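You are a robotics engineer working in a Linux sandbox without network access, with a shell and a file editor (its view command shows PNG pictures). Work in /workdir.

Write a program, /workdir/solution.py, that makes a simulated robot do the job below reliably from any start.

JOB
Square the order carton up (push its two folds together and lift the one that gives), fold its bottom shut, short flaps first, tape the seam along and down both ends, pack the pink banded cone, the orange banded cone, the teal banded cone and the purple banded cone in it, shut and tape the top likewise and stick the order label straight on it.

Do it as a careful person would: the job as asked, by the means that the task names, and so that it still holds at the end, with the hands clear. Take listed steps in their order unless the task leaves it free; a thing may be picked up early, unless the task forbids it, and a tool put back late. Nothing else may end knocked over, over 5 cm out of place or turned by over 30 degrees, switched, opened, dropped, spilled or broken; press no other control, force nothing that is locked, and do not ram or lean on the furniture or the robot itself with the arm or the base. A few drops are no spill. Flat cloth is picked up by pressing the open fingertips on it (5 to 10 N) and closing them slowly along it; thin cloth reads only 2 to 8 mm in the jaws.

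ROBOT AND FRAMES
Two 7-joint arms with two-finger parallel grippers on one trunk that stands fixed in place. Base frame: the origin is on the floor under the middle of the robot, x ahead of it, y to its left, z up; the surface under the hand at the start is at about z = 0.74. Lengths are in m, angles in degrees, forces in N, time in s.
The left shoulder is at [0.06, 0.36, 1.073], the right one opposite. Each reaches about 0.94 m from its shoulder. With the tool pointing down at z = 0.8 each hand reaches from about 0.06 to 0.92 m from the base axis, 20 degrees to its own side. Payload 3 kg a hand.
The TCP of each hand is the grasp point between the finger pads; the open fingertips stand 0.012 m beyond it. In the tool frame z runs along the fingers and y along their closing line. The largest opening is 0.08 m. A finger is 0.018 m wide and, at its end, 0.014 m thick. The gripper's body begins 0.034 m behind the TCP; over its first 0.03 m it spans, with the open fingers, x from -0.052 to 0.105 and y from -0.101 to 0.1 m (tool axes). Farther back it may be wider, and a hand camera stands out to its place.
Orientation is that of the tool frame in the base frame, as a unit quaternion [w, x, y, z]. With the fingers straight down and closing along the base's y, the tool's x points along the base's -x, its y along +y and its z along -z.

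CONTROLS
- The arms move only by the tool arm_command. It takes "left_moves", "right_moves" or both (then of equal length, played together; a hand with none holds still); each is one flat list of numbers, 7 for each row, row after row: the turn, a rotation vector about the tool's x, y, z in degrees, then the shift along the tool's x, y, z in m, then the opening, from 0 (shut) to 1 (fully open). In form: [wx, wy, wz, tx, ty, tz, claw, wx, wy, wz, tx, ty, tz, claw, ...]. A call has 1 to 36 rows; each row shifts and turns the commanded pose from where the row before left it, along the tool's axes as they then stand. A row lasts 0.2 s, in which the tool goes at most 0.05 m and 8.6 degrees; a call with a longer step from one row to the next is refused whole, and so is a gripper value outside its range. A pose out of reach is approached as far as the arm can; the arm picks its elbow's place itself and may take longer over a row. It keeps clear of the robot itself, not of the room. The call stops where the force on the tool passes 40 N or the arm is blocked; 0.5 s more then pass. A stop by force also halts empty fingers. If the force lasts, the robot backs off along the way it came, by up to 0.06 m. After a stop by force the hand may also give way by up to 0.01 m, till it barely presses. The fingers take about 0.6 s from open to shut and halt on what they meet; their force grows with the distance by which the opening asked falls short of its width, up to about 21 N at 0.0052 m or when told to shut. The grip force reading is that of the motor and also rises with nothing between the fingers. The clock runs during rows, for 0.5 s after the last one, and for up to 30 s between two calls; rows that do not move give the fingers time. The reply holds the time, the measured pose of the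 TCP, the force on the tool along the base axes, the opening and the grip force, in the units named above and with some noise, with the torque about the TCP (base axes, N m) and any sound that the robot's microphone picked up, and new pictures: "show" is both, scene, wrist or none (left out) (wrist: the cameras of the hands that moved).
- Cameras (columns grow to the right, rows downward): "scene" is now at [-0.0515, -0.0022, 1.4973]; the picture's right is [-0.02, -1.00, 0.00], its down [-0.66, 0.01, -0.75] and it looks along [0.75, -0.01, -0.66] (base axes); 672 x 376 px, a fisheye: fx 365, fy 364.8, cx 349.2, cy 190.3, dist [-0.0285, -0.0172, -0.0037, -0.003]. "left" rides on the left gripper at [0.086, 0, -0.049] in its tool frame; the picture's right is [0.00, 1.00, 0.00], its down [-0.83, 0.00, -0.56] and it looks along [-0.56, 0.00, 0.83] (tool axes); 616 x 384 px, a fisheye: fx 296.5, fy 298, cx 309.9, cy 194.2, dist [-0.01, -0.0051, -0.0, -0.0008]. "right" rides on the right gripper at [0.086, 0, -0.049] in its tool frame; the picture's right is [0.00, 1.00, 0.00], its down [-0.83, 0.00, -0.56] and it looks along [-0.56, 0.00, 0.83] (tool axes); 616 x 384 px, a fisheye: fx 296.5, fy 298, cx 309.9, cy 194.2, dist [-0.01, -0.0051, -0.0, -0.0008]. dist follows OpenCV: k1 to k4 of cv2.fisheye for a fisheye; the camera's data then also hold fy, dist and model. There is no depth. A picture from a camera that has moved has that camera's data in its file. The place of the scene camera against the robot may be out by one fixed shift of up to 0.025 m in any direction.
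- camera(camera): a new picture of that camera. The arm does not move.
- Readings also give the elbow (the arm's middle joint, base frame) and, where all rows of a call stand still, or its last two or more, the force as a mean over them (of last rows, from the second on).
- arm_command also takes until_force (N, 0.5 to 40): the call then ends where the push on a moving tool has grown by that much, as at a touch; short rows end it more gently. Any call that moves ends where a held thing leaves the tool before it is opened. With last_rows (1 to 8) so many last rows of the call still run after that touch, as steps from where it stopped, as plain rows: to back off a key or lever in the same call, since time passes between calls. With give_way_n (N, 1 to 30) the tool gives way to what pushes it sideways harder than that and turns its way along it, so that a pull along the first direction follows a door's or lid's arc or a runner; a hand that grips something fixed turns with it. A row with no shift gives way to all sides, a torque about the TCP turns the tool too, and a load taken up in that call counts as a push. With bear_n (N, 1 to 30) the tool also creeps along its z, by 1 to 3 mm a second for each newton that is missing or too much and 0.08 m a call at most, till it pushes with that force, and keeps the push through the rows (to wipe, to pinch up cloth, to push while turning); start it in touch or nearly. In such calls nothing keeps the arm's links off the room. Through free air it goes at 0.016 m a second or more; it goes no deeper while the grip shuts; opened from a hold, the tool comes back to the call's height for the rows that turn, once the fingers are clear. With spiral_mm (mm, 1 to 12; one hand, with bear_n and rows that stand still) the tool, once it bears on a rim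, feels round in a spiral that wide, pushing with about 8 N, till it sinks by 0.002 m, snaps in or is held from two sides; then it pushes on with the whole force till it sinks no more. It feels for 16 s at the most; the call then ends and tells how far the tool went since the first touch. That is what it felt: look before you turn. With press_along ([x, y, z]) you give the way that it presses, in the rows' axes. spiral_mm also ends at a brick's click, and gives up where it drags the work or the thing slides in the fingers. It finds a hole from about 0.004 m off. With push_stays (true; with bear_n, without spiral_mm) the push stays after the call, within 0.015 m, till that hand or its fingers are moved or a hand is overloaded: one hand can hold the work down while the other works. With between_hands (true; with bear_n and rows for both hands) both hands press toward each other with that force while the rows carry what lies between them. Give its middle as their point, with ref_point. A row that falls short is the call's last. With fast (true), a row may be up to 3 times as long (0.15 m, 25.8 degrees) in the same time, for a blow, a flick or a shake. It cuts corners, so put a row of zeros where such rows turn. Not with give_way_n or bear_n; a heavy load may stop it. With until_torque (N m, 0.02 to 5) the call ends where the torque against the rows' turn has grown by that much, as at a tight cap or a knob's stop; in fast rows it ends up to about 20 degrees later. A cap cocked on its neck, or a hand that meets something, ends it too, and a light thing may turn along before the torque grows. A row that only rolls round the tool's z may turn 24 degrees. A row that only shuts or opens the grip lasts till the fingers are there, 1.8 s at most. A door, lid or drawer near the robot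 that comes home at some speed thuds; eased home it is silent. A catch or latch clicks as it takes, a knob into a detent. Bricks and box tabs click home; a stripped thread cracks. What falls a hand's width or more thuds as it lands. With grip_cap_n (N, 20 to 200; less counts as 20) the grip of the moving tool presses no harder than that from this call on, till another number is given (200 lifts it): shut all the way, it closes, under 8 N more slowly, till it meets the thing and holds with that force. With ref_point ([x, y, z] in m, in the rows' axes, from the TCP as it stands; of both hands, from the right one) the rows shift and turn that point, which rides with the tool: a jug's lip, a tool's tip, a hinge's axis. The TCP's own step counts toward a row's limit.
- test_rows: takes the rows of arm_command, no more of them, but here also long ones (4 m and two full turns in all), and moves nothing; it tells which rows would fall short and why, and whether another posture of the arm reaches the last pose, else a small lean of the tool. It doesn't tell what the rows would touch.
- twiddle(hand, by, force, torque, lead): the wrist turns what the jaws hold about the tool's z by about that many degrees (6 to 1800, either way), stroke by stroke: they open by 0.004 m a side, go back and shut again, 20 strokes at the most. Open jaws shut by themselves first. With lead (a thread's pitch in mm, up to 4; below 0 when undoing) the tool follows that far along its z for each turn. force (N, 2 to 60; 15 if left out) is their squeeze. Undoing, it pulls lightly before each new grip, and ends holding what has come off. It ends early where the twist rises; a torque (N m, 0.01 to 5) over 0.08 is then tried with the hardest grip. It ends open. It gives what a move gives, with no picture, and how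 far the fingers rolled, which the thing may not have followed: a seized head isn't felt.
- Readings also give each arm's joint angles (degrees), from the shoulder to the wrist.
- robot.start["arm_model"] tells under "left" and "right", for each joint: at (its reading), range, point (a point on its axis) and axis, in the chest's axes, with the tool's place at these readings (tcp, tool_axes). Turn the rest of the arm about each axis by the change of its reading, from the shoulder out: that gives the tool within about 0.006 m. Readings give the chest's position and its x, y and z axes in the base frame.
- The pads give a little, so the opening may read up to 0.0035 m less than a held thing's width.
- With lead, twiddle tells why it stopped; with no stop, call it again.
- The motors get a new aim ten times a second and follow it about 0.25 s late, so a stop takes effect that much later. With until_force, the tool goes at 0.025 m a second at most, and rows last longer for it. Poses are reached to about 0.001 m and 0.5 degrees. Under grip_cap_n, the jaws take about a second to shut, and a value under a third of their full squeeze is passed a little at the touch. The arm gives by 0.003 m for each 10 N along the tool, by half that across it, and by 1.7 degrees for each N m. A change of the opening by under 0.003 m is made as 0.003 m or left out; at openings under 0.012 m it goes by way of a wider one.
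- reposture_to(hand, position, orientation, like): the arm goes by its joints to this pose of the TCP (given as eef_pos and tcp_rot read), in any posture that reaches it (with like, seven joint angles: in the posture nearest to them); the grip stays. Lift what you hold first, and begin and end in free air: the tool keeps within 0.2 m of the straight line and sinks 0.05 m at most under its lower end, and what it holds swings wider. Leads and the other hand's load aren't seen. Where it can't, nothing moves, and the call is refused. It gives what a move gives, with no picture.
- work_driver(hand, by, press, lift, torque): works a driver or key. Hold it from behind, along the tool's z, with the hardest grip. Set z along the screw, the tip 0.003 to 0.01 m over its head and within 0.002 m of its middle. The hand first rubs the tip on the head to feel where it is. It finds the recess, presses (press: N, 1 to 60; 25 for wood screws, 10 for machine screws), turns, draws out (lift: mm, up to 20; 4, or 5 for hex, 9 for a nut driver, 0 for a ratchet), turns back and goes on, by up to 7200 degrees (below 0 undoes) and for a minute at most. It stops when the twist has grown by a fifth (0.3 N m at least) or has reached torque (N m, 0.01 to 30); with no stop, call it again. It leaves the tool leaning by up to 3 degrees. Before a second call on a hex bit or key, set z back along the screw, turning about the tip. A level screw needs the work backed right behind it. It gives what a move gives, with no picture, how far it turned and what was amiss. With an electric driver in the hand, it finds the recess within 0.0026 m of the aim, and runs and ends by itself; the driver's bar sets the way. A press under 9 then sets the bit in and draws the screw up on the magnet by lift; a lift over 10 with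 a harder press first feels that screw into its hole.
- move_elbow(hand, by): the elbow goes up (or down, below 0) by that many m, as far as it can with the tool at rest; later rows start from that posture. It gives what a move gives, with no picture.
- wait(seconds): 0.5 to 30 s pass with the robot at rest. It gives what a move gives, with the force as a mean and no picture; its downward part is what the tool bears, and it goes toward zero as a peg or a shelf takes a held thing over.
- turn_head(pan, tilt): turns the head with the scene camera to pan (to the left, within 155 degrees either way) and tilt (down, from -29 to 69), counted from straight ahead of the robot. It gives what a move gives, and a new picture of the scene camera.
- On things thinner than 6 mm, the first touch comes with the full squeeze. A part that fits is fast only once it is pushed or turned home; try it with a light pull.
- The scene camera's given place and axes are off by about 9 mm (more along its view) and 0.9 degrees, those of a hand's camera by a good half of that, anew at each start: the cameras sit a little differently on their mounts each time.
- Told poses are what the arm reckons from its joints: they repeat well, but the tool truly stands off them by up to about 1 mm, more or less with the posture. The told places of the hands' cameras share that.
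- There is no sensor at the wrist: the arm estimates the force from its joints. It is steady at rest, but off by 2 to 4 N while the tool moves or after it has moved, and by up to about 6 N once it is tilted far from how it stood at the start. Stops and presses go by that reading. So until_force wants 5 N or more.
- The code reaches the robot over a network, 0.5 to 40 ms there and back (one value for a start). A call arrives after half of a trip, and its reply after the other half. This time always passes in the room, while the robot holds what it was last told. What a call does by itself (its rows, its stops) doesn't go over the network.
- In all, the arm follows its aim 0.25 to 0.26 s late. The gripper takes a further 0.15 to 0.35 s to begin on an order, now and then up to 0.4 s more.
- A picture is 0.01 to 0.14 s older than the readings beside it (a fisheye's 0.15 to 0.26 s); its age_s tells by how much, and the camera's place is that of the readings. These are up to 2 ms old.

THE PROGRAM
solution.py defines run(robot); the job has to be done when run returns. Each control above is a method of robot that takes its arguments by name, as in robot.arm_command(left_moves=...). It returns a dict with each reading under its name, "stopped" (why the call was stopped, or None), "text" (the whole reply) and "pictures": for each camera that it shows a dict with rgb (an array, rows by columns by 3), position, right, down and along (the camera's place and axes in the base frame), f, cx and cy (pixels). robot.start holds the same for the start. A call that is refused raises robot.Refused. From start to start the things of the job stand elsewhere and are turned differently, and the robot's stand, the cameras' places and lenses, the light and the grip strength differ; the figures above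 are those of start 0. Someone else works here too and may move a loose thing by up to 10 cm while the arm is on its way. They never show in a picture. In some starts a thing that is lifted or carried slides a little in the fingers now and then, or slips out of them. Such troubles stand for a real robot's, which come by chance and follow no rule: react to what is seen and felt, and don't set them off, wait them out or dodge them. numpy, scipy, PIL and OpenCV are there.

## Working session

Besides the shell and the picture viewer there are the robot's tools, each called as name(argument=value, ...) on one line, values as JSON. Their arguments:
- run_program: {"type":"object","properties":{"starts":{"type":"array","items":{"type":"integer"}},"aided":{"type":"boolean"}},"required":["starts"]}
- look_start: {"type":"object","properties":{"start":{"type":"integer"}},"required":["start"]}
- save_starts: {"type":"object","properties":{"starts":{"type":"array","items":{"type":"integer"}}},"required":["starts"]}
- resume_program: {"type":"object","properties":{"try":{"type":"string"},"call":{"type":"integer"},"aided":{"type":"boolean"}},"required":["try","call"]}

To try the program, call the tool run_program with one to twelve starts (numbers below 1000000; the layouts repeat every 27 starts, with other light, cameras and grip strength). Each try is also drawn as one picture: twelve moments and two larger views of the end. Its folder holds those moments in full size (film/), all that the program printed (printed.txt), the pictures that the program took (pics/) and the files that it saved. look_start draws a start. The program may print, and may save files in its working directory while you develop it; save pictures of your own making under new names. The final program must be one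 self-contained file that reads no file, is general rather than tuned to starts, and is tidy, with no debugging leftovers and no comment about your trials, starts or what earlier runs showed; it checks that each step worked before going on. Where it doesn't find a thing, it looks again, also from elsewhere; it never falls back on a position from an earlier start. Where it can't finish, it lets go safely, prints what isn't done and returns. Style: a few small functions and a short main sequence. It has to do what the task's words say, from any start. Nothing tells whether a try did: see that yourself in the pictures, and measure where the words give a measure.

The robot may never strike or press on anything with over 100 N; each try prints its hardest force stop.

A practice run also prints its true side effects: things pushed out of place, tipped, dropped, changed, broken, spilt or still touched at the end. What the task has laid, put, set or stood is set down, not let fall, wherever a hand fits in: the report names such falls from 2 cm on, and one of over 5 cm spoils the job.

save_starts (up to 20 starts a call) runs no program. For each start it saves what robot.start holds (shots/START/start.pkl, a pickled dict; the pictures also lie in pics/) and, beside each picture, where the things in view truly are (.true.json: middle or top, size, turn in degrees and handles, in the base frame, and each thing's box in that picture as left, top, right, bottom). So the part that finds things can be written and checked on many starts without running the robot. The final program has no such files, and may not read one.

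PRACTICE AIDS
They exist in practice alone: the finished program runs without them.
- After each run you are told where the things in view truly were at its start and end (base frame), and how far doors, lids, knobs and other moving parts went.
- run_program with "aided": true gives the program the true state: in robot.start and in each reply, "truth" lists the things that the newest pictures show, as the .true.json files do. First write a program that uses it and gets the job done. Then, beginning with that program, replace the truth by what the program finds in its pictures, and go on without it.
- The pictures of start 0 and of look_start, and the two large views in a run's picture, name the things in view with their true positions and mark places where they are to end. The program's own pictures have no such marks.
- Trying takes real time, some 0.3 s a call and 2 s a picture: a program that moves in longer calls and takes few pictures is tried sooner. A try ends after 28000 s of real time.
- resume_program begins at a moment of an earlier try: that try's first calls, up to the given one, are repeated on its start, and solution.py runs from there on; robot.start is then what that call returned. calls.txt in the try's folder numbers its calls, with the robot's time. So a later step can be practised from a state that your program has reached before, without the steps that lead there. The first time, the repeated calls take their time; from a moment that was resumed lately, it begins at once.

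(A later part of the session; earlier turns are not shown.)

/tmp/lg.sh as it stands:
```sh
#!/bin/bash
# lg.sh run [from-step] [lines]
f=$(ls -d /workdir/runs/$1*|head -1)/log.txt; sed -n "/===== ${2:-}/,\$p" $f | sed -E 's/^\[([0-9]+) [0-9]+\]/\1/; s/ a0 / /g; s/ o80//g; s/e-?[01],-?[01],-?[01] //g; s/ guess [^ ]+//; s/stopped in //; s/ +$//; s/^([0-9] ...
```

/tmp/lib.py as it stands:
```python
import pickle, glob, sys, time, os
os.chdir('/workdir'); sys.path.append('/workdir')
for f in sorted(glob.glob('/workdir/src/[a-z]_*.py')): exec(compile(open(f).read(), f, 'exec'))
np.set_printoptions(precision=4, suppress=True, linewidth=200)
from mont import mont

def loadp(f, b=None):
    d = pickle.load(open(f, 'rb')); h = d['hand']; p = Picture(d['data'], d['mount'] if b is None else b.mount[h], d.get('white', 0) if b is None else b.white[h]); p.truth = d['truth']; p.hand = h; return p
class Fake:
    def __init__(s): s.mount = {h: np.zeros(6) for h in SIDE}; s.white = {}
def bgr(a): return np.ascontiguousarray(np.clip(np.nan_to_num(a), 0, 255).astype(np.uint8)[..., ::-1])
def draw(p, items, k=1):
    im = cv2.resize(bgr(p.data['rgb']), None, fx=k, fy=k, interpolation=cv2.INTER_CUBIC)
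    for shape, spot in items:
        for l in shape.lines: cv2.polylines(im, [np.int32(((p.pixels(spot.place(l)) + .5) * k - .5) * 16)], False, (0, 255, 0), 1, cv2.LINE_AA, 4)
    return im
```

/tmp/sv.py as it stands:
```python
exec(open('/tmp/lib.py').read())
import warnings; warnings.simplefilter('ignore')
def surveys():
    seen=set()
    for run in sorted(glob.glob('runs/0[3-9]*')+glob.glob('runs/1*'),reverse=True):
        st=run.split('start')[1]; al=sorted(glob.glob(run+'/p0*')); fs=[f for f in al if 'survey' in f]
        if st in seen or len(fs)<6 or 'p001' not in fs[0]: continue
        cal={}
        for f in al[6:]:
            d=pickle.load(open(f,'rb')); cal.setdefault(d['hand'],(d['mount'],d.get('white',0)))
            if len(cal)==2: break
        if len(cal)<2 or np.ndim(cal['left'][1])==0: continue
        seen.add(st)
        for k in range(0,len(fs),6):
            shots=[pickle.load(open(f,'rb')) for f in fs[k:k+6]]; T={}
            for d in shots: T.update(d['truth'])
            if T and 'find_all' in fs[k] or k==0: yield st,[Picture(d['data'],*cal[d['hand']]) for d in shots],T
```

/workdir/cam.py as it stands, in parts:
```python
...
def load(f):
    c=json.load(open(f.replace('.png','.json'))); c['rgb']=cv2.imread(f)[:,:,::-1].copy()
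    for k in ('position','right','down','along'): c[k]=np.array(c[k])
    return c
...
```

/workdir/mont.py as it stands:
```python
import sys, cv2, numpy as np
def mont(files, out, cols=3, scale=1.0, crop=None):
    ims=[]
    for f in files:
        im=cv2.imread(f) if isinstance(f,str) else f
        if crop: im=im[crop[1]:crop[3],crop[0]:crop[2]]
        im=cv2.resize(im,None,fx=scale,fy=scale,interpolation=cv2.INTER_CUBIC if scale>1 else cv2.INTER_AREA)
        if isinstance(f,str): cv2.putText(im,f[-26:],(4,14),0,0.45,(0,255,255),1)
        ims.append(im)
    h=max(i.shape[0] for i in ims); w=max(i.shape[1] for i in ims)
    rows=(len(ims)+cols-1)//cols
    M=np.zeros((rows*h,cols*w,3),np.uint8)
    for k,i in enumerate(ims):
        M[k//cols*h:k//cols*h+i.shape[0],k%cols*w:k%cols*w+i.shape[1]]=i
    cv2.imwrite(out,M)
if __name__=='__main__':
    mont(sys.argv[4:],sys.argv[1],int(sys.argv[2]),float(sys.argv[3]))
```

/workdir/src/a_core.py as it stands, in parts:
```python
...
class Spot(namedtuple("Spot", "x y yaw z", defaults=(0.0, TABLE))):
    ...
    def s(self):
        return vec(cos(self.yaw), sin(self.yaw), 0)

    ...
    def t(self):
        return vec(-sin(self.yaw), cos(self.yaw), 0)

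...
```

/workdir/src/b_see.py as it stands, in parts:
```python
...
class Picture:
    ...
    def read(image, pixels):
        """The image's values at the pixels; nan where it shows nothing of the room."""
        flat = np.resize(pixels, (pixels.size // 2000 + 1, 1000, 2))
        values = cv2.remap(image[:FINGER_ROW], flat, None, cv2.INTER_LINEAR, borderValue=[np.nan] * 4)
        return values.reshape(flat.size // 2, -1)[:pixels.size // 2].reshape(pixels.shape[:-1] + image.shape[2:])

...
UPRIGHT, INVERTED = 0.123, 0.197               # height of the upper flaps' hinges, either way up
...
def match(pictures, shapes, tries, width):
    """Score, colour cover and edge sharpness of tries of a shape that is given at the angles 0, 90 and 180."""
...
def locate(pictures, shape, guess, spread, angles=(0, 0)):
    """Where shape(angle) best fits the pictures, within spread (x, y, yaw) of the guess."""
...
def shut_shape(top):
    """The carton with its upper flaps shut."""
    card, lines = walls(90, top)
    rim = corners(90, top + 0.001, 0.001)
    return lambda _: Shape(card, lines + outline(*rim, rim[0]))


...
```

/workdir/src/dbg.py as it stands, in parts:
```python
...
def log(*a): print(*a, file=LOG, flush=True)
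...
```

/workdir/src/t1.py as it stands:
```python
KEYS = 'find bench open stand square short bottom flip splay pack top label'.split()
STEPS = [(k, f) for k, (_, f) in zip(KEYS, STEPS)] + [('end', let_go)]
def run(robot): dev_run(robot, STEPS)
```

```bash
cd /workdir; cat > /tmp/pin.py <<'EOF'
exec(open('/tmp/lib.py').read())
import re
rows=[]
for run in sorted(glob.glob('runs/08[7-9]_*')+glob.glob('runs/09[04]_*')):
    for l in open(run+'/log.txt'):
        m=re.match(r'\s+fit flap_angle/look \[(\d+), (\d+)\] card (\S+) a(\S+) c(\S+) s(\S+) guess (\S+) true (\S+)',l)
        if not m: continue
        fs=[glob.glob('%s/p%03d_*'%(run,int(n))) for n in m.group(1,2)]
        if not all(f and f[0].endswith('left.pkl') for f in fs): continue
        F=pickle.load(open('%s/f%03d.pkl'%(run,int(m.group(2))),'rb')); top=F['shape'][1]['top']
        P=[loadp(f[0]) for f in fs]
        f=locate(P,shut_shape(top),F['guess'],F['spread'],(90,90))
        if m.group(8)=='?': continue
        tr=np.array(eval(m.group(8))); old=np.array(eval(m.group(3)))-tr; new=np.array(f.spot[:3])*[1000,1000,1]-tr
        rows.append([top,*old,*new,f.cover,f.sharpness,float(m.group(4))])
        if np.abs(new[:2]).max()>4.5 or abs(new[2])>2.5 or f.sharpness<0.4 or float(m.group(4))<80: print(run,m.group(2),np.round(rows[-1],2))
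R=np.array(rows); print(len(R))
for top in (UPRIGHT,INVERTED):
    r=R[R[:,0]==top]; print(top,len(r),'mean',r.mean(0).round(2),'\n sd',r.std(0).round(2),'\n min',r.min(0).round(2))
EOF
python3 /tmp/pin.py
```

```text
runs/088_start189 71 [  0.12   3.     0.    -0.5    1.91   1.71   0.56   0.96   0.47 -30.  ]
runs/088_start197 63 [  0.12   3.   -47.     0.3  -31.46 -59.9   32.34   0.99   0.31 -77.  ]
runs/089_start205 36 [ 0.2  -3.   -1.   -0.2  -2.47 -1.47 -0.65  0.99  0.4  89.  ]
runs/090_start213 34 [ 0.2   0.   -6.    0.4   0.04 -4.88  0.15  0.96  0.43 93.  ]
runs/090_start235 71 [ 0.12  0.   -1.    0.5  -0.47  0.3  -0.23  0.87  0.5  46.  ]
runs/094_start1012 69 [ 0.12  1.    1.   -0.6   0.37  0.05 -0.25  0.92  0.51 35.  ]
runs/094_start1012 73 [ 0.12  1.    1.   -0.3   0.64  0.7   0.13  0.94  0.52 35.  ]
runs/094_start1012 77 [ 0.12  1.    2.   -0.1   1.38  1.15  0.18  0.94  0.51 43.  ]
runs/094_start1012 81 [ 0.12  0.    0.   -1.    0.    0.14 -0.69  0.92  0.51 35.  ]
80
0.123 42 mean [ 0.12  0.52 -0.64 -0.13 -0.39 -0.99  0.3   0.9   0.49 76.12] 
 sd [ 0.    2.32  7.33  0.54  4.94  9.28  5.03  0.03  0.03 33.63] 
 min [  0.12 -12.   -47.    -1.   -31.46 -59.9   -1.94   0.85   0.31 -77.  ]
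0.197 38 mean [ 0.2  -2.08 -1.53  0.03 -1.45 -1.08  0.25  0.98  0.43 90.29] 
 sd [0.   1.33 1.39 0.66 0.81 1.32 0.7  0.02 0.02 1.1 ] 
 min [ 0.2  -5.   -6.   -1.2  -3.1  -4.88 -1.62  0.91  0.4  89.  ]
```

```bash
cd /workdir; /tmp/lg.sh 094_start1017 top 130 | cut -c1-200 | grep -v MOVED
```

```text
===== top after call 598
  fit flap_angle/look [92, 93] card 372,-84,1.7 a-49 c0.89 s0.56 true 373,-85,2.3 btf=-49 bw=88 ftf=-49 ltf=-25 lw=92 rtf=-23 rw=92
  fit flap_angle/look [94, 95] card 371,-83,0.8 a-25 c0.95 s0.55 true 373,-85,2.3 btf=-49 bw=88 ftf=-49 ltf=-25 lw=92 rtf=-23 rw=92
619 fold_short | l 574,-97,907 F-2,-2,1 | r 168,-70,907 F-1,-1,0
620 fold_short | l 483,-98,969 F-2,-1,-1 | r 259,-69,970 F0,-1,1
  fit flap_angle/look [96, 97] card 371,-81,-0.0 a88 c1.00 s0.53 true 372,-85,2.3 btf=-49 bw=88 ftf=-49 ltf=88 lw=92 rtf=85 rw=92
633 fold_long | l 371,67,888 F-3,0,3 | r 371,-229,887 F1,-1,-2
634 fold_long | l 372,-32,878 e0,-1,4 F-3,0,13 | r 372,-130,878 e0,1,3 F0,0,10
635 fold_long | l 372,-33,879 e0,-2,7 a1 F-2,-5,18 | r 371,-126,883 F1,-2,3
636 fold_long | r 418,-87,882 F2,-2,3
637 fold_long | r 418,-87,879 e-1,0,10 F-8,-2,29
638 fold_long | l 372,77,1001 F-2,0,1
  fit flap_angle/look [98, 99] card 370,-89,0.1 a90 c0.92 s0.45 true 370,-90,0.0 bbf=90 btf=90 bw=89 fbf=90 ftf=90 ltf=92 rbf=90 rtf=91 rw=91
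652 take_gun/approach | l 530,459,990 F-1,-2,1 o64
  fit take_gun/approach [100] red 625,433,3.3 c1.00 s0.68
655 take_gun | l 442,455,821 F-2,-1,-1 o64
656 take_gun | l 442,455,770 F-2,-1,0 o64
657 take_gun | l 442,455,770 F-2,-1,0 o22
658 take_gun | l 442,456,870 a1 F-1,0,-7 o22
659 take_gun | l 442,456,1069 F-1,-1,-5 o22
  slip -0.6 mm 7.6 deg grip 36.2
665 run_tape/roll | l 192,-88,995 F-3,0,-1 o22 T0.14 O21.8
666 along_wall/roll | l 204,-88,994 e-2,1,0 a2 F-9,-1,1 o22 T-0.83 O22.2  heard: rip
667 along_wall/roll | l 205,-88,1014 e-2,1,-1 a2 F-8,-1,-1 o22 T-0.82 O22.2  heard: rip
668 along_wall/roll | l 205,-88,1033 e-1,0,-2 a2 F-8,-1,-2 o22 T-0.73 O22.2  heard: rip
669 onto_top/roll | l 210,-88,1063 F-2,-1,1 o22 T0.15 O21.8
670 onto_top/roll | l 228,-87,1064 e1,2,0 F-3,-1,0 o22 T0.27 O21.8
671 onto_top/press | l 228,-88,1061 F-3,0,1 o22
672 onto_top/press | l 228,-88,1058 F-2,-1,1 o22
673 onto_top/press | l 228,-88,1056 F-3,0,3 o22
674 onto_top/press | l 228,-88,1056 e0,1,2 a1 F-4,1,10 o22  heard: rip
675 run_tape/roll | l 277,-88,1060 e0,0,2 F-2,-2,7 o22 T0.19 O21.8  heard: rip
676 run_tape | r 371,-155,900 F-1,0,-2
677 run_tape | r 370,-154,880 e0,-1,11 F0,0,0 STOP row 4 (right hand): the force on the tool passed its limit
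678 run_tape/roll | l 522,-87,1055 e1,1,3 a1 F-2,-1,3 o22 T0.34 O21.8  heard: rip, rip, rip, rip, rip
679 run_tape/roll | l 639,-88,981 e2,0,5 a1 F-4,-1,2 o22 T0.57 O21.8
680 along_wall/roll | l 630,-88,981 e3,0,5 a1 F2,1,2 o22 T0.54 O21.8
681 along_wall/roll | l 630,-88,981 e2,0,5 F0,0,3 o22 T0.33 O21.8
682 along_wall/roll | l 630,-88,981 e2,0,5 a1 F-2,-1,1 o22 T0.37 O21.8
683 along_wall/roll | l 630,-88,962 e3,0,5 a1 F-2,-2,1 o22 T0.53 O21.8
684 along_wall/roll | l 630,-88,962 e2,0,5 a1 F-1,-1,1 o22 T0.56 O21.8
685 along_wall/roll | l 630,-88,963 e2,0,6 F0,-2,0 o22 T0.43 O21.8
686 along_wall/roll | l 631,-88,943 e3,0,5 a1 F-1,-2,1 o22 T0.43 O21.8  heard: rip
687 run_tape/roll | l 586,-88,978 e2,0,4 a1 F0,-3,0 o22 T0.65 O21.8
688 run_tape/roll | l 571,-88,986 e2,0,5 a1 F0,-1,0 o22 T0.67 O21.8
689 run_tape/roll | l 555,-88,992 e2,0,4 a1 F-1,-1,0 o22 T0.49 O21.8
690 run_tape/roll | l 609,-88,979 e2,0,4 a1 F-2,-2,0 o22 T0.41 O21.8
691 run_tape/roll | l 368,52,1107 e2,0,2 F-2,-3,-2 o22 T0.11 O21.8  heard: snap
  slip 0.0 mm 8.7 deg grip 36.1
697 put_gun | l 442,456,880 F0,-1,-5 o22
698 put_gun | l 442,455,772 F-2,-2,-4 o22
699 put_gun | l 442,455,771 F-1,-3,0 o64
700 put_gun | l 442,456,871 F-1,-2,-2 o64
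  fit seal/look [103, 104] card 338,-91,1.4 a90 c1.00 s0.48 true 338,-92,1.7 btf=90 bw=89 ftf=90 ltf=90 lw=91 rtf=90 rw=91
  taped seal/tape_on_top [103, 104] True 999999999999
712 seal/tape_down_end | l 142,-85,894 F0,0,0 o0
  taped seal/tape_down_end [105] True 999
718 seal/tape_down_end | l 532,-76,894 F-1,-3,0 o0
  taped seal/tape_down_end [106] False 900
724 seal/tape_down_end | l 546,-26,964 F-1,-1,-1 o0
  taped seal/tape_down_end [106, 107] False 900
730 seal/tape_down_end | l 518,-97,873 F-1,1,-2 o0
  taped seal/tape_down_end [106, 107, 108] False 900
AGAIN the seam could not be taped
737 fold_long | l 335,-16,914 F-4,0,3 | r 339,-166,913 F1,0,-2
738 fold_long | l 337,-41,878 e0,0,3 F-2,0,12 | r 341,-141,878 e2,0,3 F0,-1,12
739 fold_long | l 338,-42,879 e1,-2,7 F0,-5,20 | r 339,-136,882 F0,-1,0
740 fold_long | r 386,-96,882 F1,-1,-1
741 fold_long | r 387,-96,880 e1,0,11 F1,-1,0 STOP row 3 (right hand): the force on the tool passed its limit
742 fold_long | l 335,66,1006 e1,0,6 F-2,-2,0
746 take_gun/approach | l 532,461,990 F0,-2,1 o64
  fit take_gun/approach [109] red 627,435,3.7 c1.00 s0.68
749 take_gun | l 443,456,820 F-1,-1,-1 o64
750 take_gun | l 443,456,770 F0,-1,-1 o64
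751 take_gun | l 443,456,770 F0,-2,-1 o22
752 take_gun | l 443,456,869 a1 F-2,-2,-6 o22
753 take_gun | l 443,456,1070 F-1,-2,-5 o22
  slip -0.6 mm 7.1 deg grip 36.1
759 run_tape/roll | l 159,-96,995 F-3,-1,1 o22 T0.19 O21.8
760 along_wall/roll | l 172,-95,994 e-2,0,0 a2 F-9,0,0 o23 T-0.64 O22.6  heard: rip
761 along_wall/roll | l 172,-95,1014 e-2,0,-1 a2 F-6,-2,-1 o23 T-0.66 O22.6  heard: rip
762 along_wall/roll | l 172,-95,1034 e-2,0,0 a2 F-8,-1,-2 o23 T-0.69 O22.6  heard: rip
763 onto_top/roll | l 177,-95,1063 F-4,-1,-2 o22 T0.16 O21.8  heard: rip
764 onto_top/roll | l 195,-95,1064 F-4,-2,-2 o22 T0.33 O21.8
765 onto_top/press | l 195,-95,1061 F-2,-1,1 o22
766 onto_top/press | l 195,-95,1059 F-2,-1,-1 o22
767 onto_top/press | l 195,-95,1056 F-3,-2,0 o22
768 onto_top/press | l 196,-95,1055 F-3,-2,0 o22
769 onto_top/press | l 195,-95,1054 F-4,-2,2 o22
770 onto_top/press | l 194,-95,1052 a1 F-5,0,2 o22
771 onto_top/press | l 194,-95,1052 a1 F-5,0,3 o22
772 onto_top/press | l 194,-95,1050 a1 F-6,0,4 o22
773 onto_top/press | l 194,-95,1050 a1 F-6,0,3 o22
774 onto_top/press | l 194,-95,1050 e-2,0,1 a1 F-6,0,6 o22
775 run_tape/roll | l 243,-94,1054 e-2,-1,1 a2 F-9,-1,8 o24 T-1.02 O24.1
776 run_tape | r 340,-157,899 F1,0,0
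777 run_tape | r 341,-156,880 e2,0,11 a1 F1,0,6 STOP row 4 (right hand): the force on the tool passed its limit
778 run_tape/roll | l 488,-88,1046 a1 F-3,-1,6 o24 T-0.21 O24.4  heard: rip, rip, rip, rip
779 run_tape/roll | l 605,-86,972 a3 F-1,0,11 o24 T-1.17 O24.4  heard: rip, rip, rip
780 along_wall/roll | l 595,-86,969 e-1,-1,-2 a1 F-2,0,3 o23 T-0.14 O22.9
781 along_wall/roll | l 595,-86,969 e-1,-1,-2 a1 F-2,0,3 o23 T-0.13 O22.6
782 along_wall/roll | l 595,-86,969 e-1,-1,-2 a1 F-3,-1,3 o22 T-0.07 O22.2
783 along_wall/roll | l 595,-87,952 e0,-2,0 a2 F-2,-2,9 o23 T-1.15 O22.9  heard: rip
784 along_wall/roll | l 595,-87,934 e0,-2,0 a3 F0,0,9 o25 T-1.27 O25.2
785 along_wall/roll | l 595,-86,932 a2 F-2,-1,7 o25 T-0.73 O25.2
786 along_wall/roll | l 594,-86,930 e-1,-1,-3 a1 F-2,0,5 o25 T-0.26 O25.2
787 run_tape/roll | l 550,-88,970 e0,-2,0 a3 F-3,-1,11 o26 T-1.29 O25.5  heard: rip, rip
788 run_tape/roll | l 536,-88,978 e0,-2,1 a3 F-2,0,11 o27 T-1.53 O26.6  heard: rip
789 run_tape/roll | l 520,-88,984 a3 F-1,-2,13 o27 T-1.34 O27.4
790 run_tape/roll | l 574,-86,967 e-1,-1,-2 a1 F-4,-2,4 o27 T-0.46 O26.6  heard: rip
791 run_tape/roll | l 331,48,1099 F-2,-2,-1 o22 T0.31 O21.8  heard: rip, snap
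  slip 3.9 mm 6.6 deg grip 35.8
797 put_gun | l 439,456,880 F-2,-2,-3 o22
798 put_gun | l 439,455,772 F-1,-1,-4 o22
799 put_gun | l 439,456,771 F-2,0,-1 o64
800 put_gun | l 439,456,872 F-2,0,-2 o64
  fit seal/look [112, 113] card 376,-96,-3.9 a90 c0.92 s0.56 true 378,-97,-3.4 btf=90 bw=89 ftf=90 ltf=90 lw=91 rtf=90
  taped seal/tape_on_top [112, 113] True 999999999999
812 seal/tape_down_end | l 182,-74,893 F0,-1,0 o0
  taped seal/tape_down_end [114] True 999
```

```bash
cd /workdir; python3 - <<'EOF'
import glob,re,numpy as np
A={'side':[],'across':[]}
for run in sorted(glob.glob('runs/08[7-9]_*')+glob.glob('runs/09[04]_*')):
    L=open(run+'/log.txt').read().split('\n'); step=''
    for i,l in enumerate(L):
        if l.startswith('====='): step=l.split()[1]
        m=re.match(r'\[\d+ \d+\] (\S+) \| r (\S+) e(\S+) a\S+ F(\S+) o',l)
        if not m: continue
        e=eval(m.group(3)); F=eval(m.group(4))
        if m.group(1).endswith('run_tape') and e[2]>4: A['side'].append((step,e[2],F,'STOP' in l))
        if m.group(1).endswith('fold_long') and e[2]>4: A['across'].append((step,e[2],F,'STOP' in l))
for k,v in A.items():
    for st in ('bottom','top'):
        w=[x for x in v if x[0]==st]
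        print(k,st,len(w),'stops',sum(x[3] for x in w),'e',np.percentile([x[1] for x in w],[0,10,50,90,100]),'Fz',np.percentile([x[2][2] for x in w if not x[3]],[0,10,50,90,100]),'|F|',np.percentile([np.linalg.norm(x[2]) for x in w if not x[3]],[0,10,50,90,100]).round())
EOF
/tmp/lg.sh 094_start1009 splay 40 | cut -c1-200; /tmp/lg.sh 094_start1009 pack 100 | grep -n -E "fit flap|AGAIN|STOP" | cut -c1-200; /tmp/lg.sh 094_start1009 top 10 | cut -c1-200
```

```text
side bottom 40 stops 0 e [ 9. 10. 10. 11. 11.] Fz [-2.  18.3 23.  29.1 35. ] |F| [ 2. 19. 23. 30. 36.]
side top 38 stops 4 e [ 9. 10. 10. 11. 11.] Fz [21.  24.  27.  32.4 37. ] |F| [22. 25. 28. 33. 38.]
across bottom 39 stops 0 e [ 9.  10.  10.  10.2 11. ] Fz [17. 19. 21. 26. 28.] |F| [18. 19. 22. 27. 29.]
across top 46 stops 1 e [ 9. 10. 10. 10. 30.] Fz [ 0.  19.4 24.  29.6 32. ] |F| [12. 21. 25. 31. 33.]
===== splay after call 375
380 splay | l 449,144,999 F-1,-1,0 | r 523,-81,999 F-1,0,0
385 splay | l 644,67,1006 F-2,0,1 | r 328,-4,1006 F0,-1,1
  fit flap_angle/look [50, 51] card 483,31,18.7 a-48 c1.00 s0.57 true 485,31,18.6 btf=-49 bw=88 ftf=-48 ltf=-24 lw=92 rtf=-25 rw=92
===== pack after call 393
397 pick_cone/approach | r 405,-470,881 F-1,2,1 o68
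  fit pick_cone/approach [52] pink 407,-470,0.0 c0.82 s0.71
400 pick_cone/lift_cone | r 407,-470,827 F-1,0,1 o68
401 pick_cone/lift_cone | r 407,-470,827 F-1,0,1 o32
402 pick_cone/lift_cone | r 406,-470,940 F-1,-1,0 o32
403 put_cone | r 456,-76,1044 e-20,-155,0 a2 F0,1,2 o0 !q9,-13,24,138,20,48,-89 STOP row 13 (right hand): the held thing left the tool; the comm heard: thud
  MOVED pack/overhead pink banded cone [ 405. -470.  787.    0.    0.] [ 452. -133.  787.    0.    0.]
409 pack/overhead | r 483,23,1110 F0,0,2 o0
AGAIN the pink cone could not be packed
  fit recover_cone/search [] pink 452,-133,0.0 c0.56 s0.60
436 recover_cone/overhead | r 452,-144,1041 F-1,0,1
  fit cone_attempts/recover_cone [61, 62] pink white 531,-132,-110.7 c0.46 s0.48
  fit flap_angle/look [63, 64] card 483,31,18.7 a-48 c1.00 s0.57 true 485,31,18.6 btf=-49 bw=88 ftf=-48 ltf=-24 lw=92 rtf=-25 rw=92
450 pick_cone/approach | r 452,-133,880 F-1,0,1 o68
  fit pick_cone/approach [65] pink 452,-133,0.0 c0.81 s0.68
453 pick_cone/lift_cone | r 453,-134,828 e1,-1,2 a1 F0,-2,6 o68
454 pick_cone/lift_cone | r 453,-133,828 e1,0,2 a1 F1,-1,6 o31
455 pick_cone/lift_cone | r 452,-133,941 F0,0,0 o31
456 put_cone | r 476,79,1044 F0,0,1 o31
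457 put_cone | r 476,79,880 F0,0,0 o31
458 put_cone | r 476,79,833 F-1,0,0 o31 STOP row 2 (right hand): the force on the tool changed by as muc
459 put_cone | r 476,79,833 F-1,0,1 o48
460 put_cone | r 476,79,833 F-1,0,1 o64
461 put_cone | r 475,79,1043 F0,1,0 o64
  MOVED pack/overhead pink banded cone [ 452. -133.  787.    0.    0.] [480.  80. 793.   0.   7.]
467 pack/overhead | r 482,22,1110 F-2,1,2 o64
473 pick_cone/approach | r 516,-470,880 F0,0,2 o68
  fit pick_cone/approach [68] orange 515,-471,0.0 c0.55 s0.68
476 pick_cone/lift_cone | r 515,-471,826 F0,0,2 o68
477 pick_cone/lift_cone | r 515,-471,826 F0,0,2 o32
478 pick_cone/lift_cone | r 516,-471,940 F0,0,0 o32
479 put_cone | r 468,43,1044 F-1,0,0 o32
480 put_cone | r 469,43,881 F0,0,0 o32
481 put_cone | r 468,43,833 F-1,2,0 o32
482 put_cone | r 468,43,833 F-1,1,1 o48
7:403 put_cone | r 456,-76,1044 e-20,-155,0 a2 F0,1,2 o0 !q9,-13,24,138,20,48,-89 STOP row 13 (right hand): the held thing left the tool; the comm heard: thud
10:AGAIN the pink cone could not be packed
14:  fit flap_angle/look [63, 64] card 483,31,18.7 a-48 c1.00 s0.57 true 485,31,18.6 btf=-49 bw=88 ftf=-48 ltf=-24 lw=92 rtf=-25 rw=92
22:458 put_cone | r 476,79,833 F-1,0,0 o31 STOP row 2 (right hand): the force on the tool changed by as muc
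68:  fit flap_angle/look [77, 78] card 480,41,19.9 a-48 c0.99 s0.55 true 480,40,20.4 btf=-49 bw=88 ftf=-48 ltf=-24 lw=92 rtf=-25 rw=92
69:  fit flap_angle/look [79, 80] card 480,40,19.6 a-24 c0.97 s0.52 true 480,40,20.4 btf=-49 bw=88 ftf=-48 ltf=-24 lw=92 rtf=-25 rw=92
72:  fit flap_angle/look [81, 82] card 479,41,19.7 a87 c1.00 s0.53 true 480,40,20.4 btf=-49 bw=88 ftf=-48 ltf=87 lw=92 rtf=86 rw=92
79:  fit flap_angle/look [83, 84] card 481,42,20.9 a91 c0.85 s0.48 true 480,42,19.9 bbf=90 btf=90 bw=88 fbf=90 ftf=90 ltf=90 rbf=90 rtf=90 rw=92
===== top after call 538
  fit flap_angle/look [77, 78] card 480,41,19.9 a-48 c0.99 s0.55 true 480,40,20.4 btf=-49 bw=88 ftf=-48 ltf=-24 lw=92 rtf=-25 rw=92
  fit flap_angle/look [79, 80] card 480,40,19.6 a-24 c0.97 s0.52 true 480,40,20.4 btf=-49 bw=88 ftf=-48 ltf=-24 lw=92 rtf=-25 rw=92
559 fold_short | l 676,92,908 F0,1,2 | r 284,-13,908 F0,0,1
560 fold_short | l 591,62,970 F-1,2,1 | r 368,17,969 F0,0,1
  fit flap_angle/look [81, 82] card 479,41,19.7 a87 c1.00 s0.53 true 480,40,20.4 btf=-49 bw=88 ftf=-48 ltf=87 lw=92 rtf=86 rw=92
573 fold_long | l 430,180,888 F0,-1,3 | r 529,-98,889 F-1,0,1
574 fold_long | l 464,87,878 e1,-1,3 F-2,-3,11 | r 496,-5,880 e0,1,5 a1 F-2,-1,16
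575 fold_long | l 464,85,879 e2,-3,7 F4,-5,18 | r 494,-1,884 e-1,1,2 F-4,-2,8
576 fold_long | r 526,51,883 F-1,-2,5
```

```bash
cd /workdir; /tmp/lg.sh 094_start1002 pack 100 | cut -c1-180 | grep -v "fit pack" | head -70;  /tmp/lg.sh 094_start1017 pack 100 | cut -c1-180 | grep -B14 -A25 AGAIN
```

```text
===== pack after call 379
383 pick_cone/approach | r 563,-571,880 F1,0,2 o68
  fit pick_cone/approach [50] pink 560,-569,0.0 c0.72 s0.66
386 pick_cone/lift_cone | r 560,-570,826 F3,0,0 o68
387 pick_cone/lift_cone | r 560,-570,826 F3,0,-1 o33
388 pick_cone/lift_cone | r 560,-570,940 F2,0,0 o33
389 put_cone | r 549,105,1044 a1 F2,-1,0 o33
390 put_cone | r 549,106,882 F0,-1,-2 o33
391 put_cone | r 549,105,833 F2,-1,-1 o33
392 put_cone | r 549,105,833 F2,-1,0 o48
393 put_cone | r 549,105,833 F2,-1,0 o64
394 put_cone | r 548,105,1042 F2,1,2 o64
  MOVED pack/overhead pink banded cone [ 563. -571.  787.    0.    0.] [556. 107. 793.   0.   7.]
400 pack/overhead | r 553,48,1110 F2,1,1 o64
406 pick_cone/approach | r 523,-471,880 F2,0,-1 o68
  fit pick_cone/approach [53] orange 520,-468,0.0 c0.65 s0.67
409 pick_cone/lift_cone | r 520,-469,826 F2,0,0 o68
410 pick_cone/lift_cone | r 520,-469,826 F1,0,1 o32
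411 pick_cone/lift_cone | r 521,-468,941 F2,2,-2 o32
412 put_cone | r 540,70,1043 F1,0,-2 o32
413 put_cone | r 540,71,881 e0,2,1 F2,0,0 o32
414 put_cone | r 540,70,833 F1,-2,-1 o32
415 put_cone | r 540,70,833 F1,-2,-1 o48
416 put_cone | r 540,70,833 F1,-2,-1 o64
417 put_cone | r 540,70,1043 F0,-2,-1 o64
  MOVED pack/overhead orange banded cone [ 523. -469.  787.    0.    0.] [539.  69. 793.   0.   8.]
423 pack/overhead | r 553,48,1110 F2,-1,2 o64
429 pick_cone/approach | r 673,-570,880 F1,0,0 o68
  fit pick_cone/approach [56] teal 672,-571,0.0 c0.81 s0.68
432 pick_cone/lift_cone | r 672,-571,826 F4,0,-3 o68
433 pick_cone/lift_cone | r 672,-571,826 F4,0,-3 o33
434 pick_cone/lift_cone | r 672,-571,941 F1,-1,-2 o33
435 put_cone | r 568,45,1044 F0,-2,0 o33
436 put_cone | r 566,46,881 F0,-1,-4 o33
437 put_cone | r 567,44,862 e0,0,29 F2,-1,-1 o33 !q30,33,12,106,-28,43,-46 STOP row 2 (right hand): the force on the tool changed by as muc
438 put_cone | r 567,45,862 F1,0,0 o48
439 put_cone | r 567,45,862 F1,0,0 o64
440 put_cone | r 567,45,1072 F1,-1,-2 o64
  MOVED pack/overhead teal banded cone [ 674. -571.  787.    0.    0.] [573.  46. 793.   0.   7.]
446 pack/overhead | r 553,48,1110 F1,-1,0 o64
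452 pick_cone/approach | r 632,-470,880 F-1,-1,-2 o68
  fit pick_cone/approach [59] purple 631,-471,0.0 c0.75 s0.70
455 pick_cone/lift_cone | r 630,-470,826 F1,-1,-3 o68
456 pick_cone/lift_cone | r 630,-471,826 F0,0,-3 o33
457 pick_cone/lift_cone | r 629,-471,940 F2,1,-2 o33
458 put_cone | r 558,9,1043 F0,0,-4 o33
459 put_cone | r 558,9,880 F1,-1,-3 o33
460 put_cone | r 558,8,832 F0,1,-1 o33
461 put_cone | r 558,8,832 F0,1,0 o48
462 put_cone | r 558,8,832 F0,1,0 o64
463 put_cone | r 559,9,1042 F0,-2,-2 o64
  MOVED pack/overhead purple banded cone [ 633. -471.  787.    0.    0.] [556.   7. 793.   0.   8.]
469 pack/overhead | r 553,48,1110 F2,-3,1 o64
===== top after call 471
  fit flap_angle/look [62, 63] card 554,57,16.8 a-48 c0.90 s0.56 true 556,58,16.8 btf=-48 bw=88 ftf=-48 ltf=-25 lw=92 rtf=-24 rw=92
  fit flap_angle/look [64, 65] card 556,58,15.3 a-25 c0.78 s0.52 true 556,58,16.8 btf=-48 bw=88 ftf=-48 ltf=-25 lw=92 rtf=-24 rw=92
492 fold_short | l 756,96,908 F0,-1,0 | r 356,20,907 F1,-1,-2
493 fold_short | l 668,72,970 F0,-2,-1 | r 444,44,970 F2,-1,-1
  fit flap_angle/look [66, 67] card 555,60,15.3 a90 c1.00 s0.52 true 556,58,17.5 btf=-48 bw=88 ftf=-48 ltf=86 lw=92 rtf=85 rw=92
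506 fold_long | l 516,203,888 F0,-1,0 | r 594,-82,888 F1,-1,3
507 fold_long | l 543,107,878 e1,-1,3 F-1,-1,6 | r 568,14,878 e0,1,3 F2,0,10
508 fold_long | l 544,106,879 e1,-3,7 F0,-5,15 | r 567,18,884 e0,1,2 F0,-4,6
509 fold_long | r 603,66,883 F2,-5,3
510 fold_long | r 603,67,879 e0,-1,10 F-4,-8,21
511 fold_long | l 514,212,1000 F0,-2,-1
  fit flap_angle/look [68, 69] card 557,61,16.4 a90 c0.86 s0.47 true 556,60,15.7 bbf=90 btf=90 bw=89 fbf=90 ftf=90 ltf=90 rbf=90 rtf=90 rw=91
525 take_gun/approach | l 764,405,990 F0,-2,-2 o64
  fit take_gun/approach [70] red 855,375,1.5 c1.00 s0.67
528 take_gun | l 673,404,820 F-1,-1,0 o64
529 take_gun | l 673,404,770 F-1,-2,0 o64
  MOVED pack/overhead orange banded cone [ 635. -471.  787.   -0.    0.] [384. -68. 793.  -0.   8.]
406 pack/overhead | r 398,-92,1109 F1,-2,-1 o64
412 pick_cone/approach | r 415,-469,880 F1,1,1 o68
  fit pick_cone/approach [54] teal 409,-531,0.0 c0.56 s0.43
415 pick_cone/approach | r 409,-531,879 F2,1,0 o68
  fit pick_cone/approach [55] teal 401,-545,0.0 c0.57 s0.43
418 pick_cone/approach | r 402,-544,880 F1,1,1 o68
  fit pick_cone/approach [56] teal 399,-549,0.0 c0.62 s0.43
424 pick_cone/approach | r 398,-548,880 F-1,0,1 o68
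  fit pick_cone/approach [57] teal 405,-546,0.0 c0.62 s0.44
427 pick_cone/lift_cone | r 405,-546,826 F0,1,2 o68
428 pick_cone/lift_cone | r 405,-546,826 F1,1,2 o0
429 pick_cone/lift_cone | r 405,-546,826 F1,1,1 o68
435 pack/overhead | r 397,-92,1110 F1,-1,0 o68
AGAIN the teal cone could not be packed
  fit recover_cone/search [] teal 593,-36,0.0 c0.00 s0.40
462 recover_cone/overhead | r 593,-48,1042 F0,-2,0
  fit cone_attempts/recover_cone [66, 67] teal white 648,-59,-79.8 c0.50 s0.53
  fit flap_angle/look [68, 69] card 397,-84,1.6 a-49 c0.93 s0.56 true 398,-84,2.3 btf=-49 bw=88 ftf=-49 ltf=-25 lw=92 rtf=-24 rw=92
476 pick_cone/approach | r 593,-37,883 e0,-1,3 a1 F4,0,6 o68
  MOVED pick_cone/approach pink banded cone [412. -36. 793.   0.   8.] [387. -36. 793.   0.   8.]
  MOVED pick_cone/approach orange banded cone [384. -68. 793.  -0.   8.] [358. -69. 793.  -0.   8.]
  fit pick_cone/approach [70] teal 579,-46,0.0 c0.00 s0.50
  fit approach/look [71, 72] teal 592,-33,4.6 a90 c0.00 s0.51
  fit approach/look [71, 72, 73] teal 589,-35,5.0 a90 c0.00 s0.49
499 pack/overhead | r 397,-93,1110 F0,1,0 o68
AGAIN the teal cone could not be packed
  fit recover_cone/search [] teal 414,-459,0.0 c0.16 s0.41
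526 recover_cone/overhead | r 414,-471,1041 F-1,-1,0
  fit cone_attempts/recover_cone [82, 83] teal white 404,-535,-99.9 c1.00 s0.71
532 cone_attempts/recover_cone | r 400,-557,848 F0,0,0 o68
533 recover_cone/lift_cone | r 400,-557,757 F0,0,2 o68
534 recover_cone/lift_cone | r 400,-558,758 F0,0,2 o36
535 recover_cone/lift_cone | r 400,-557,872 F1,-1,-2 o36
539 put_cone | r 485,-570,950 F-2,0,-2 o36
540 put_cone | r 485,-570,857 F-1,1,-1 o36
541 put_cone | r 485,-570,809 F-1,0,-1 o36
542 put_cone | r 485,-570,809 F-1,0,0 o48
543 put_cone | r 485,-570,809 F-1,0,0 o64
544 put_cone | r 485,-570,949 F0,0,-3 o64
  MOVED flap_angle/look teal banded cone [ 405. -537.  758.    0.   95.] [ 484. -569.  787.    0.    0.]
  fit flap_angle/look [84, 85] card 372,-84,1.6 a-49 c0.95 s0.54 true 373,-85,2.3 btf=-49 bw=88 ftf=-49 ltf=-25 lw=92 rtf=-23 rw=92
556 pick_cone/approach | r 485,-570,880 F1,0,2 o68
  fit pick_cone/approach [86] teal 483,-568,0.0 c0.84 s0.72
559 pick_cone/lift_cone | r 484,-568,826 F0,0,1 o68
560 pick_cone/lift_cone | r 484,-568,826 F0,-1,1 o31
561 pick_cone/lift_cone | r 484,-567,941 F0,0,-2 o31
562 put_cone | r 382,-99,1044 F0,0,-1 o31
563 put_cone | r 382,-99,880 F1,-1,-1 o31
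564 put_cone | r 383,-99,832 F1,1,0 o31
565 put_cone | r 382,-99,832 F1,1,1 o48
566 put_cone | r 382,-99,832 F1,1,1 o64
```

```bash
cd /workdir; grep -n -E "=====|teal" runs/094_start1017/log.txt | head -30 | cut -c1-200; /tmp/lg.sh 094_start1017 bench 60 | cut -c1-160
```

```text
1:===== find after call 0
9:  fit find_all [] teal 363,-30,0.0 a0 c0.79 s0.63 guess 600,-100,0.0
11:===== bench after call 19
25:  fit pick_cone/approach [8] teal 363,-30,0.0 a0 c0.83 s0.70 guess 363,-30,0.0
36:  MOVED pick_cone/approach teal banded cone [364. -31. 787.  -0.   0.] [ 416. -470.  787.   -0.    0.]
59:===== open after call 79
83:===== stand after call 128
93:===== square after call 138
108:===== short after call 169
122:===== bottom after call 215
173:===== flip after call 318
184:  MOVED bring/look teal banded cone [ 416. -470.  787.   -0.    0.] [ 405. -537.  758.    0.   95.]
187:===== splay after call 344
191:===== pack after call 362
219:  fit pick_cone/approach [54] teal 409,-531,0.0 a0 c0.56 s0.43 guess 415,-470,0.0
221:  fit pick_cone/approach [55] teal 401,-545,0.0 a0 c0.57 s0.43 guess 409,-531,0.0
223:  fit pick_cone/approach [56] teal 399,-549,0.0 a0 c0.62 s0.43 guess 401,-545,0.0
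225:  fit pick_cone/approach [57] teal 405,-546,0.0 a0 c0.62 s0.44 guess 399,-549,0.0
230:AGAIN the teal cone could not be packed
231:  fit recover_cone/search [] teal 593,-36,0.0 a0 c0.00 s0.40 guess 600,-50,0.0
233:  fit cone_attempts/recover_cone [66, 67] teal white 648,-59,-79.8 a0 c0.50 s0.53 guess 593,-36,0.0
238:  fit pick_cone/approach [70] teal 579,-46,0.0 a0 c0.00 s0.50 guess 593,-36,0.0
239:  fit approach/look [71, 72] teal 592,-33,4.6 a90 c0.00 s0.51 guess 593,-36,0.0
240:  fit approach/look [71, 72, 73] teal 589,-35,5.0 a90 c0.00 s0.49 guess 593,-36,0.0
242:AGAIN the teal cone could not be packed
243:  fit recover_cone/search [] teal 414,-459,0.0 a0 c0.16 s0.41 guess 600,-50,0.0
245:  fit cone_attempts/recover_cone [82, 83] teal white 404,-535,-99.9 a0 c1.00 s0.71 guess 414,-459,0.0
256:  MOVED flap_angle/look teal banded cone [ 405. -537.  758.    0.   95.] [ 484. -569.  787.    0.    0.]
259:  fit pick_cone/approach [86] teal 483,-568,0.0 a0 c0.84 s0.72 guess 485,-570,0.0
269:  MOVED pack/overhead teal banded cone [ 484. -569.  787.    0.    0.] [ 386. -100.  793.    0.    8.]
===== bench after call 19
23 pick_cone/approach | r 367,-169,880 F0,-1,2 o68
  fit pick_cone/approach [7] purple 368,-170,0.0 c0.72 s0.66
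26 pick_cone/lift_cone | r 367,-169,815 F0,0,1 o68
27 pick_cone/lift_cone | r 367,-169,815 F0,0,1 o35
28 pick_cone/lift_cone | r 367,-170,930 F2,0,0 o35
29 put_cone | r 524,-471,935 F1,-1,-2 o35
30 put_cone | r 524,-470,862 F0,1,0 o35
31 put_cone | r 525,-471,815 F1,0,1 o35 STOP row 2 (right hand): the force on the tool changed by as muc
32 put_cone | r 525,-471,815 F1,-1,1 o48
33 put_cone | r 525,-471,815 F1,-1,1 o64
34 put_cone | r 524,-470,935 F0,-1,0 o64
38 pick_cone/approach | r 363,-30,880 F0,0,1 o68
  MOVED pick_cone/approach purple banded cone [ 369. -171.  787.    0.    0.] [ 525. -471.  787.    0.    0.]
  fit pick_cone/approach [8] teal 363,-30,0.0 c0.83 s0.70
41 pick_cone/lift_cone | r 363,-31,815 F1,0,0 o68
42 pick_cone/lift_cone | r 363,-31,815 F1,0,0 o35
43 pick_cone/lift_cone | r 363,-30,930 F0,0,-1 o35
44 put_cone | r 416,-469,935 F0,0,0 o35
45 put_cone | r 415,-470,862 F0,0,1 o35
46 put_cone | r 415,-470,815 F0,-1,0 o35 STOP row 2 (right hand): the force on the tool changed by as muc
47 put_cone | r 415,-470,815 F0,0,0 o48
48 put_cone | r 415,-470,815 F0,0,0 o64
49 put_cone | r 415,-470,935 F2,0,1 o64
53 pick_cone/approach | r 582,-242,880 F1,1,0 o68
  MOVED pick_cone/approach teal banded cone [364. -31. 787.  -0.   0.] [ 416. -470.  787.   -0.    0.]
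  fit pick_cone/approach [9] orange 582,-241,0.0 c0.63 s0.67
56 pick_cone/lift_cone | r 582,-241,814 F0,-1,-1 o68
57 pick_cone/lift_cone | r 582,-241,814 F0,-1,0 o34
58 pick_cone/lift_cone | r 582,-241,929 F2,0,-1 o34
59 put_cone | r 634,-470,934 F1,0,0 o34
60 put_cone | r 634,-470,862 F1,-1,0 o34
61 put_cone | r 634,-470,814 F0,-1,4 o34
62 put_cone | r 634,-470,813 F0,0,1 o48
63 put_cone | r 634,-470,813 F0,0,0 o64
64 put_cone | r 634,-469,933 F1,1,0 o64
68 pick_cone/approach | r 454,-82,880 F0,-1,0 o68
  MOVED pick_cone/approach orange banded cone [ 583. -242.  787.   -0.    0.] [ 635. -471.  787.   -0.    0.]
  fit pick_cone/approach [10] pink 454,-82,0.0 c0.83 s0.72
71 pick_cone/lift_cone | r 453,-82,815 F2,-1,0 o68
72 pick_cone/lift_cone | r 453,-82,815 F2,-1,0 o34
73 pick_cone/lift_cone | r 453,-82,929 F0,-1,-1 o34
74 put_cone | r 484,-571,935 F2,-1,-2 o34
75 put_cone | r 484,-571,862 F2,0,0 o34
76 put_cone | r 484,-570,815 F0,-1,1 o34 STOP row 2 (right hand): the force on the tool changed by as muc
77 put_cone | r 484,-570,815 F1,0,1 o48
78 put_cone | r 484,-570,815 F1,0,1 o64
79 put_cone | r 484,-570,935 F1,0,0 o64
===== open after call 79
  MOVED slide_flat/look pink banded cone [455. -83. 787.   0.   0.] [ 486. -572.  787.    0.    0.]
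  fit slide_flat/look [11, 12] card 452,195,-3.6 a90 c1.00 s0.64 true ? bw=178 lw=2 rw=2
  plan open_out/slide_flat 454,102,-44.4 cost 1.20 here 154.03
92 open_out/slide_flat | l 461,343,765 F0,-1,0 o0 | r 443,48,766 F1,1,0 o0
93 slide_flat/press | l 461,343,762 F-2,0,-1 o0
94 slide_flat/press | l 461,343,762 e0,0,3 F-5,2,6 o0
95 slide_flat/press | r 442,47,766 e0,0,3 F-1,-1,6 o0
96 open_out/slide_flat | l 558,208,762 e0,0,3 F-2,4,8 o0 | r 350,-3,766 e-1,1,3 F-2,0,8 o0
  fit slide_flat/look [13, 14] card 455,101,-44.4 a90 c1.00 s0.66 true 454,101,46.2
  plan open_out/slide_flat 455,102,-44.4 cost 0.87 here 0.89
109 open_out | l 597,246,761 F-1,0,0 | r 314,-42,769 F1,0,0
```

```bash
cd /workdir; sed -n 173,190p runs/094_start1017/log.txt | cut -c1-260; python3 - <<'EOF'
import pickle,glob
for f in sorted(glob.glob('/workdir/runs/094_start1017/p04[0-9]*')+glob.glob('/workdir/runs/094_start1017/p03[5-9]*')):
    d=pickle.load(open(f,'rb')); t=d['truth'].get('teal banded cone'); print(f.split('/')[-1], t and (t['centre'],t.get('tilt')))
EOF
```

```text
===== flip after call 318
  fit bring/look [42, 43] card 416,-81,2.7 a3 c1.00 s0.48 guess 416,-81,2.9 true 419,-82,2.9 bbf=90 btf=2 bw=88 fbf=90 lbf=90 lw=92 rbf=90 rw=92
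  plan turn_over/bring 403,-85,4.3 cost 0.08 here 0.17
  plan turn_over 398,-83,3.0 cost 1.42 here 2.22
  plan turn_over 398,-83,3.0 cost 0.04 here 0.21
[331 586] flip/take_between | l 410,33,859 e-1,0,0 a0 F-2,-1,4 o80 | r 420,-195,859 e-1,0,0 a0 F0,1,-2 o80 
[332 588] flip/take_between | l 413,10,858 e1,8,0 a0 F-4,20,7 o80 | r 421,-172,858 e0,-9,0 a0 F-2,-17,3 o80 
[334 599] flip/take_between | l 394,8,845 e0,8,-1 a0 F-4,20,4 o80 | r 404,-175,846 e2,-9,-1 a0 F1,-18,-1 o80 
[334 599] flip/take_between | l 394,8,845 e0,8,-1 a0 F-4,20,4 o80 | r 404,-175,846 e2,-9,-1 a0 F1,-18,-1 o80 
[335 601] turn_over/flip | l 394,7,824 e0,8,5 a0 F-4,1,4 o80 | r 404,-176,825 e1,-10,6 a0 F-2,0,-2 o80 STOP stopped in row 1 (left hand): the force on the tool changed by as much
[336 602] flip/unclasp | l 392,37,824 e0,0,0 a0 F-4,-1,3 o80 | r 406,-205,825 e0,1,0 a0 F0,2,-2 o80 
  MOVED bring/look teal banded cone [ 416. -470.  787.   -0.    0.] [ 405. -537.  758.    0.   95.]
  fit bring/look [44, 45] card 396,-84,2.1 a-1 c0.98 s0.46 guess 398,-83,3.0 true 396,-84,2.9 bw=88 lw=92 rw=92
  plan turn_over/bring 398,-85,2.6 cost 1.39 here 1.42
===== splay after call 344
[349 633] splay | l 391,34,998 e-1,0,-1 a0 F0,-1,1 o80 | r 400,-202,999 e0,0,0 a0 F0,0,1 o80 
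[354 644] splay | l 557,-94,1006 e-1,0,0 a0 F-2,-1,-1 o80 | r 234,-73,1006 e0,1,1 a0 F0,-1,0 o80 
  fit flap_angle/look [46, 47] card 397,-84,1.4 a-49 c0.95 s0.56 guess 396,-84,2.1 true 398,-84,2.3 btf=-49 bw=88 ftf=-49 ltf=-25 lw=92 rtf=-24 rw=92
p035_take_gun.approach_left.pkl ([0.416, -0.47, 0.787], 0)
p036_gun_slip.gun_slip_left.pkl ([0.416, -0.47, 0.787], 0)
p037_gun_slip.gun_slip_left.pkl ([0.416, -0.47, 0.787], 0)
p038_seal.look_left.pkl ([0.416, -0.47, 0.787], 0)
p039_seal.look_right.pkl ([0.416, -0.47, 0.787], 0)
p040_seal.tape_down_end_left.pkl ([0.416, -0.47, 0.787], 0)
p041_seal.tape_down_end_left.pkl ([0.416, -0.47, 0.787], 0)
p042_bring.look_left.pkl ([0.416, -0.47, 0.787], 0)
p043_bring.look_right.pkl ([0.416, -0.47, 0.787], 0)
p044_bring.look_left.pkl ([0.405, -0.537, 0.758], 95)
p045_bring.look_right.pkl ([0.405, -0.537, 0.758], 95)
p046_flap_angle.look_left.pkl ([0.405, -0.537, 0.758], 95)
p047_flap_angle.look_right.pkl ([0.405, -0.537, 0.758], 95)
p048_pick_cone.approach_right.pkl ([0.405, -0.537, 0.758], 95)
p049_pack.overhead_right.pkl ([0.405, -0.537, 0.758], 95)
```

```bash
cd /workdir; cat /tmp/sw.py | head -40; cat /tmp/drys.sh; python3 - <<'EOF'
import glob,re
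R={}
for run in sorted(glob.glob('runs/08[7-9]_*')+glob.glob('runs/09[04]_*')):
    n=int(run.split('start')[1])%27
    ys=[int(m.group(1)) for m in re.finditer(r'flip/take_between \|.*\| r -?\d+,(-?\d+),',open(run+'/log.txt').read())]
    if ys: R.setdefault(n,[]).append(min(ys))
print(sorted(R.items()))
EOF
```

```text
import os; os.environ['OMP_NUM_THREADS']=os.environ['OPENBLAS_NUM_THREADS']='1'
exec(open('/tmp/sv.py').read()); cv2.setNumThreads(1)
_n=__name__; __name__='x'; exec(open('/tmp/p1.py').read()); __name__=_n
S=list(surveys()); names=sys.argv[1:] or list(SEARCH)
def one(i):
    st,ps,T=S[i]; out={}
    for n in names:
        f=locate(ps,*SEARCH[n]); t=R[str(int(st)%27)][n]
        out[n]=[np.hypot(f.spot.x-t[0],f.spot.y-t[1])*1000,abs(f.spot.yaw-t[2]),f.cover,f.sharpness]
    for p in ps: p.layers={}
    return out
with multiprocessing.Pool(2) as P: O=P.map(one,range(len(S)),1)
print(len(S))
for n in names:
    v=np.array([o[n] for o in O]); print(n,'err med %.1f max %.1f yaw %.1f cover %.2f sharp %.2f'%(np.median(v[:,0]),v[:,0].max(),v[:,1].max(),v[:,2].min(),v[:,3].min()),[(S[i][0],np.round(v[i],2).tolist()) for i in range(len(S)) if v[i,0]>12 or v[i,2]<.5 or v[i,3]<.3])
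cd /workdir; (python3 /tmp/dry.py src/t1.py $(seq 0 13) > /tmp/d1.txt 2>&1 ) & python3 /tmp/dry.py src/t1.py $(seq 14 26) > /tmp/d2.txt 2>&1; wait
cat /tmp/d1.txt /tmp/d2.txt | sed 's/seal\/fold_short l gap:label 3;\? \?//' | grep -v '^ *$' | cut -c1-330 | awk '/^[0-9]/{k=$1; r=""; for(i=1;i<=NF;i++) if($i=="[route" && $(i+2)+0<8) r=r" route "$(i+2); if($0~/FAILED/) print; if(r!="") print k, r; next}{print k, $0}'
[(0, [-93, -94]), (1, [-108, -96]), (2, [-94, -89]), (3, [-49, -52]), (4, [-120]), (5, [-137]), (6, [-119]), (7, [-241]), (8, [-56, -54]), (9, [-78]), (10, [20, 21]), (11, [-114]), (12, [-199]), (13, [-188, -186]), (14, [-68, -64]), (15, [-63, -63]), (16, [-57]), (17, [-83]), (18, [-192, -195]), (19, [-23, -36]), (20, [-106]), (21, [-58]), (22, [-81]), (23, [-86]), (24, [-49]), (25, [-97]), (26, [-176])]
```

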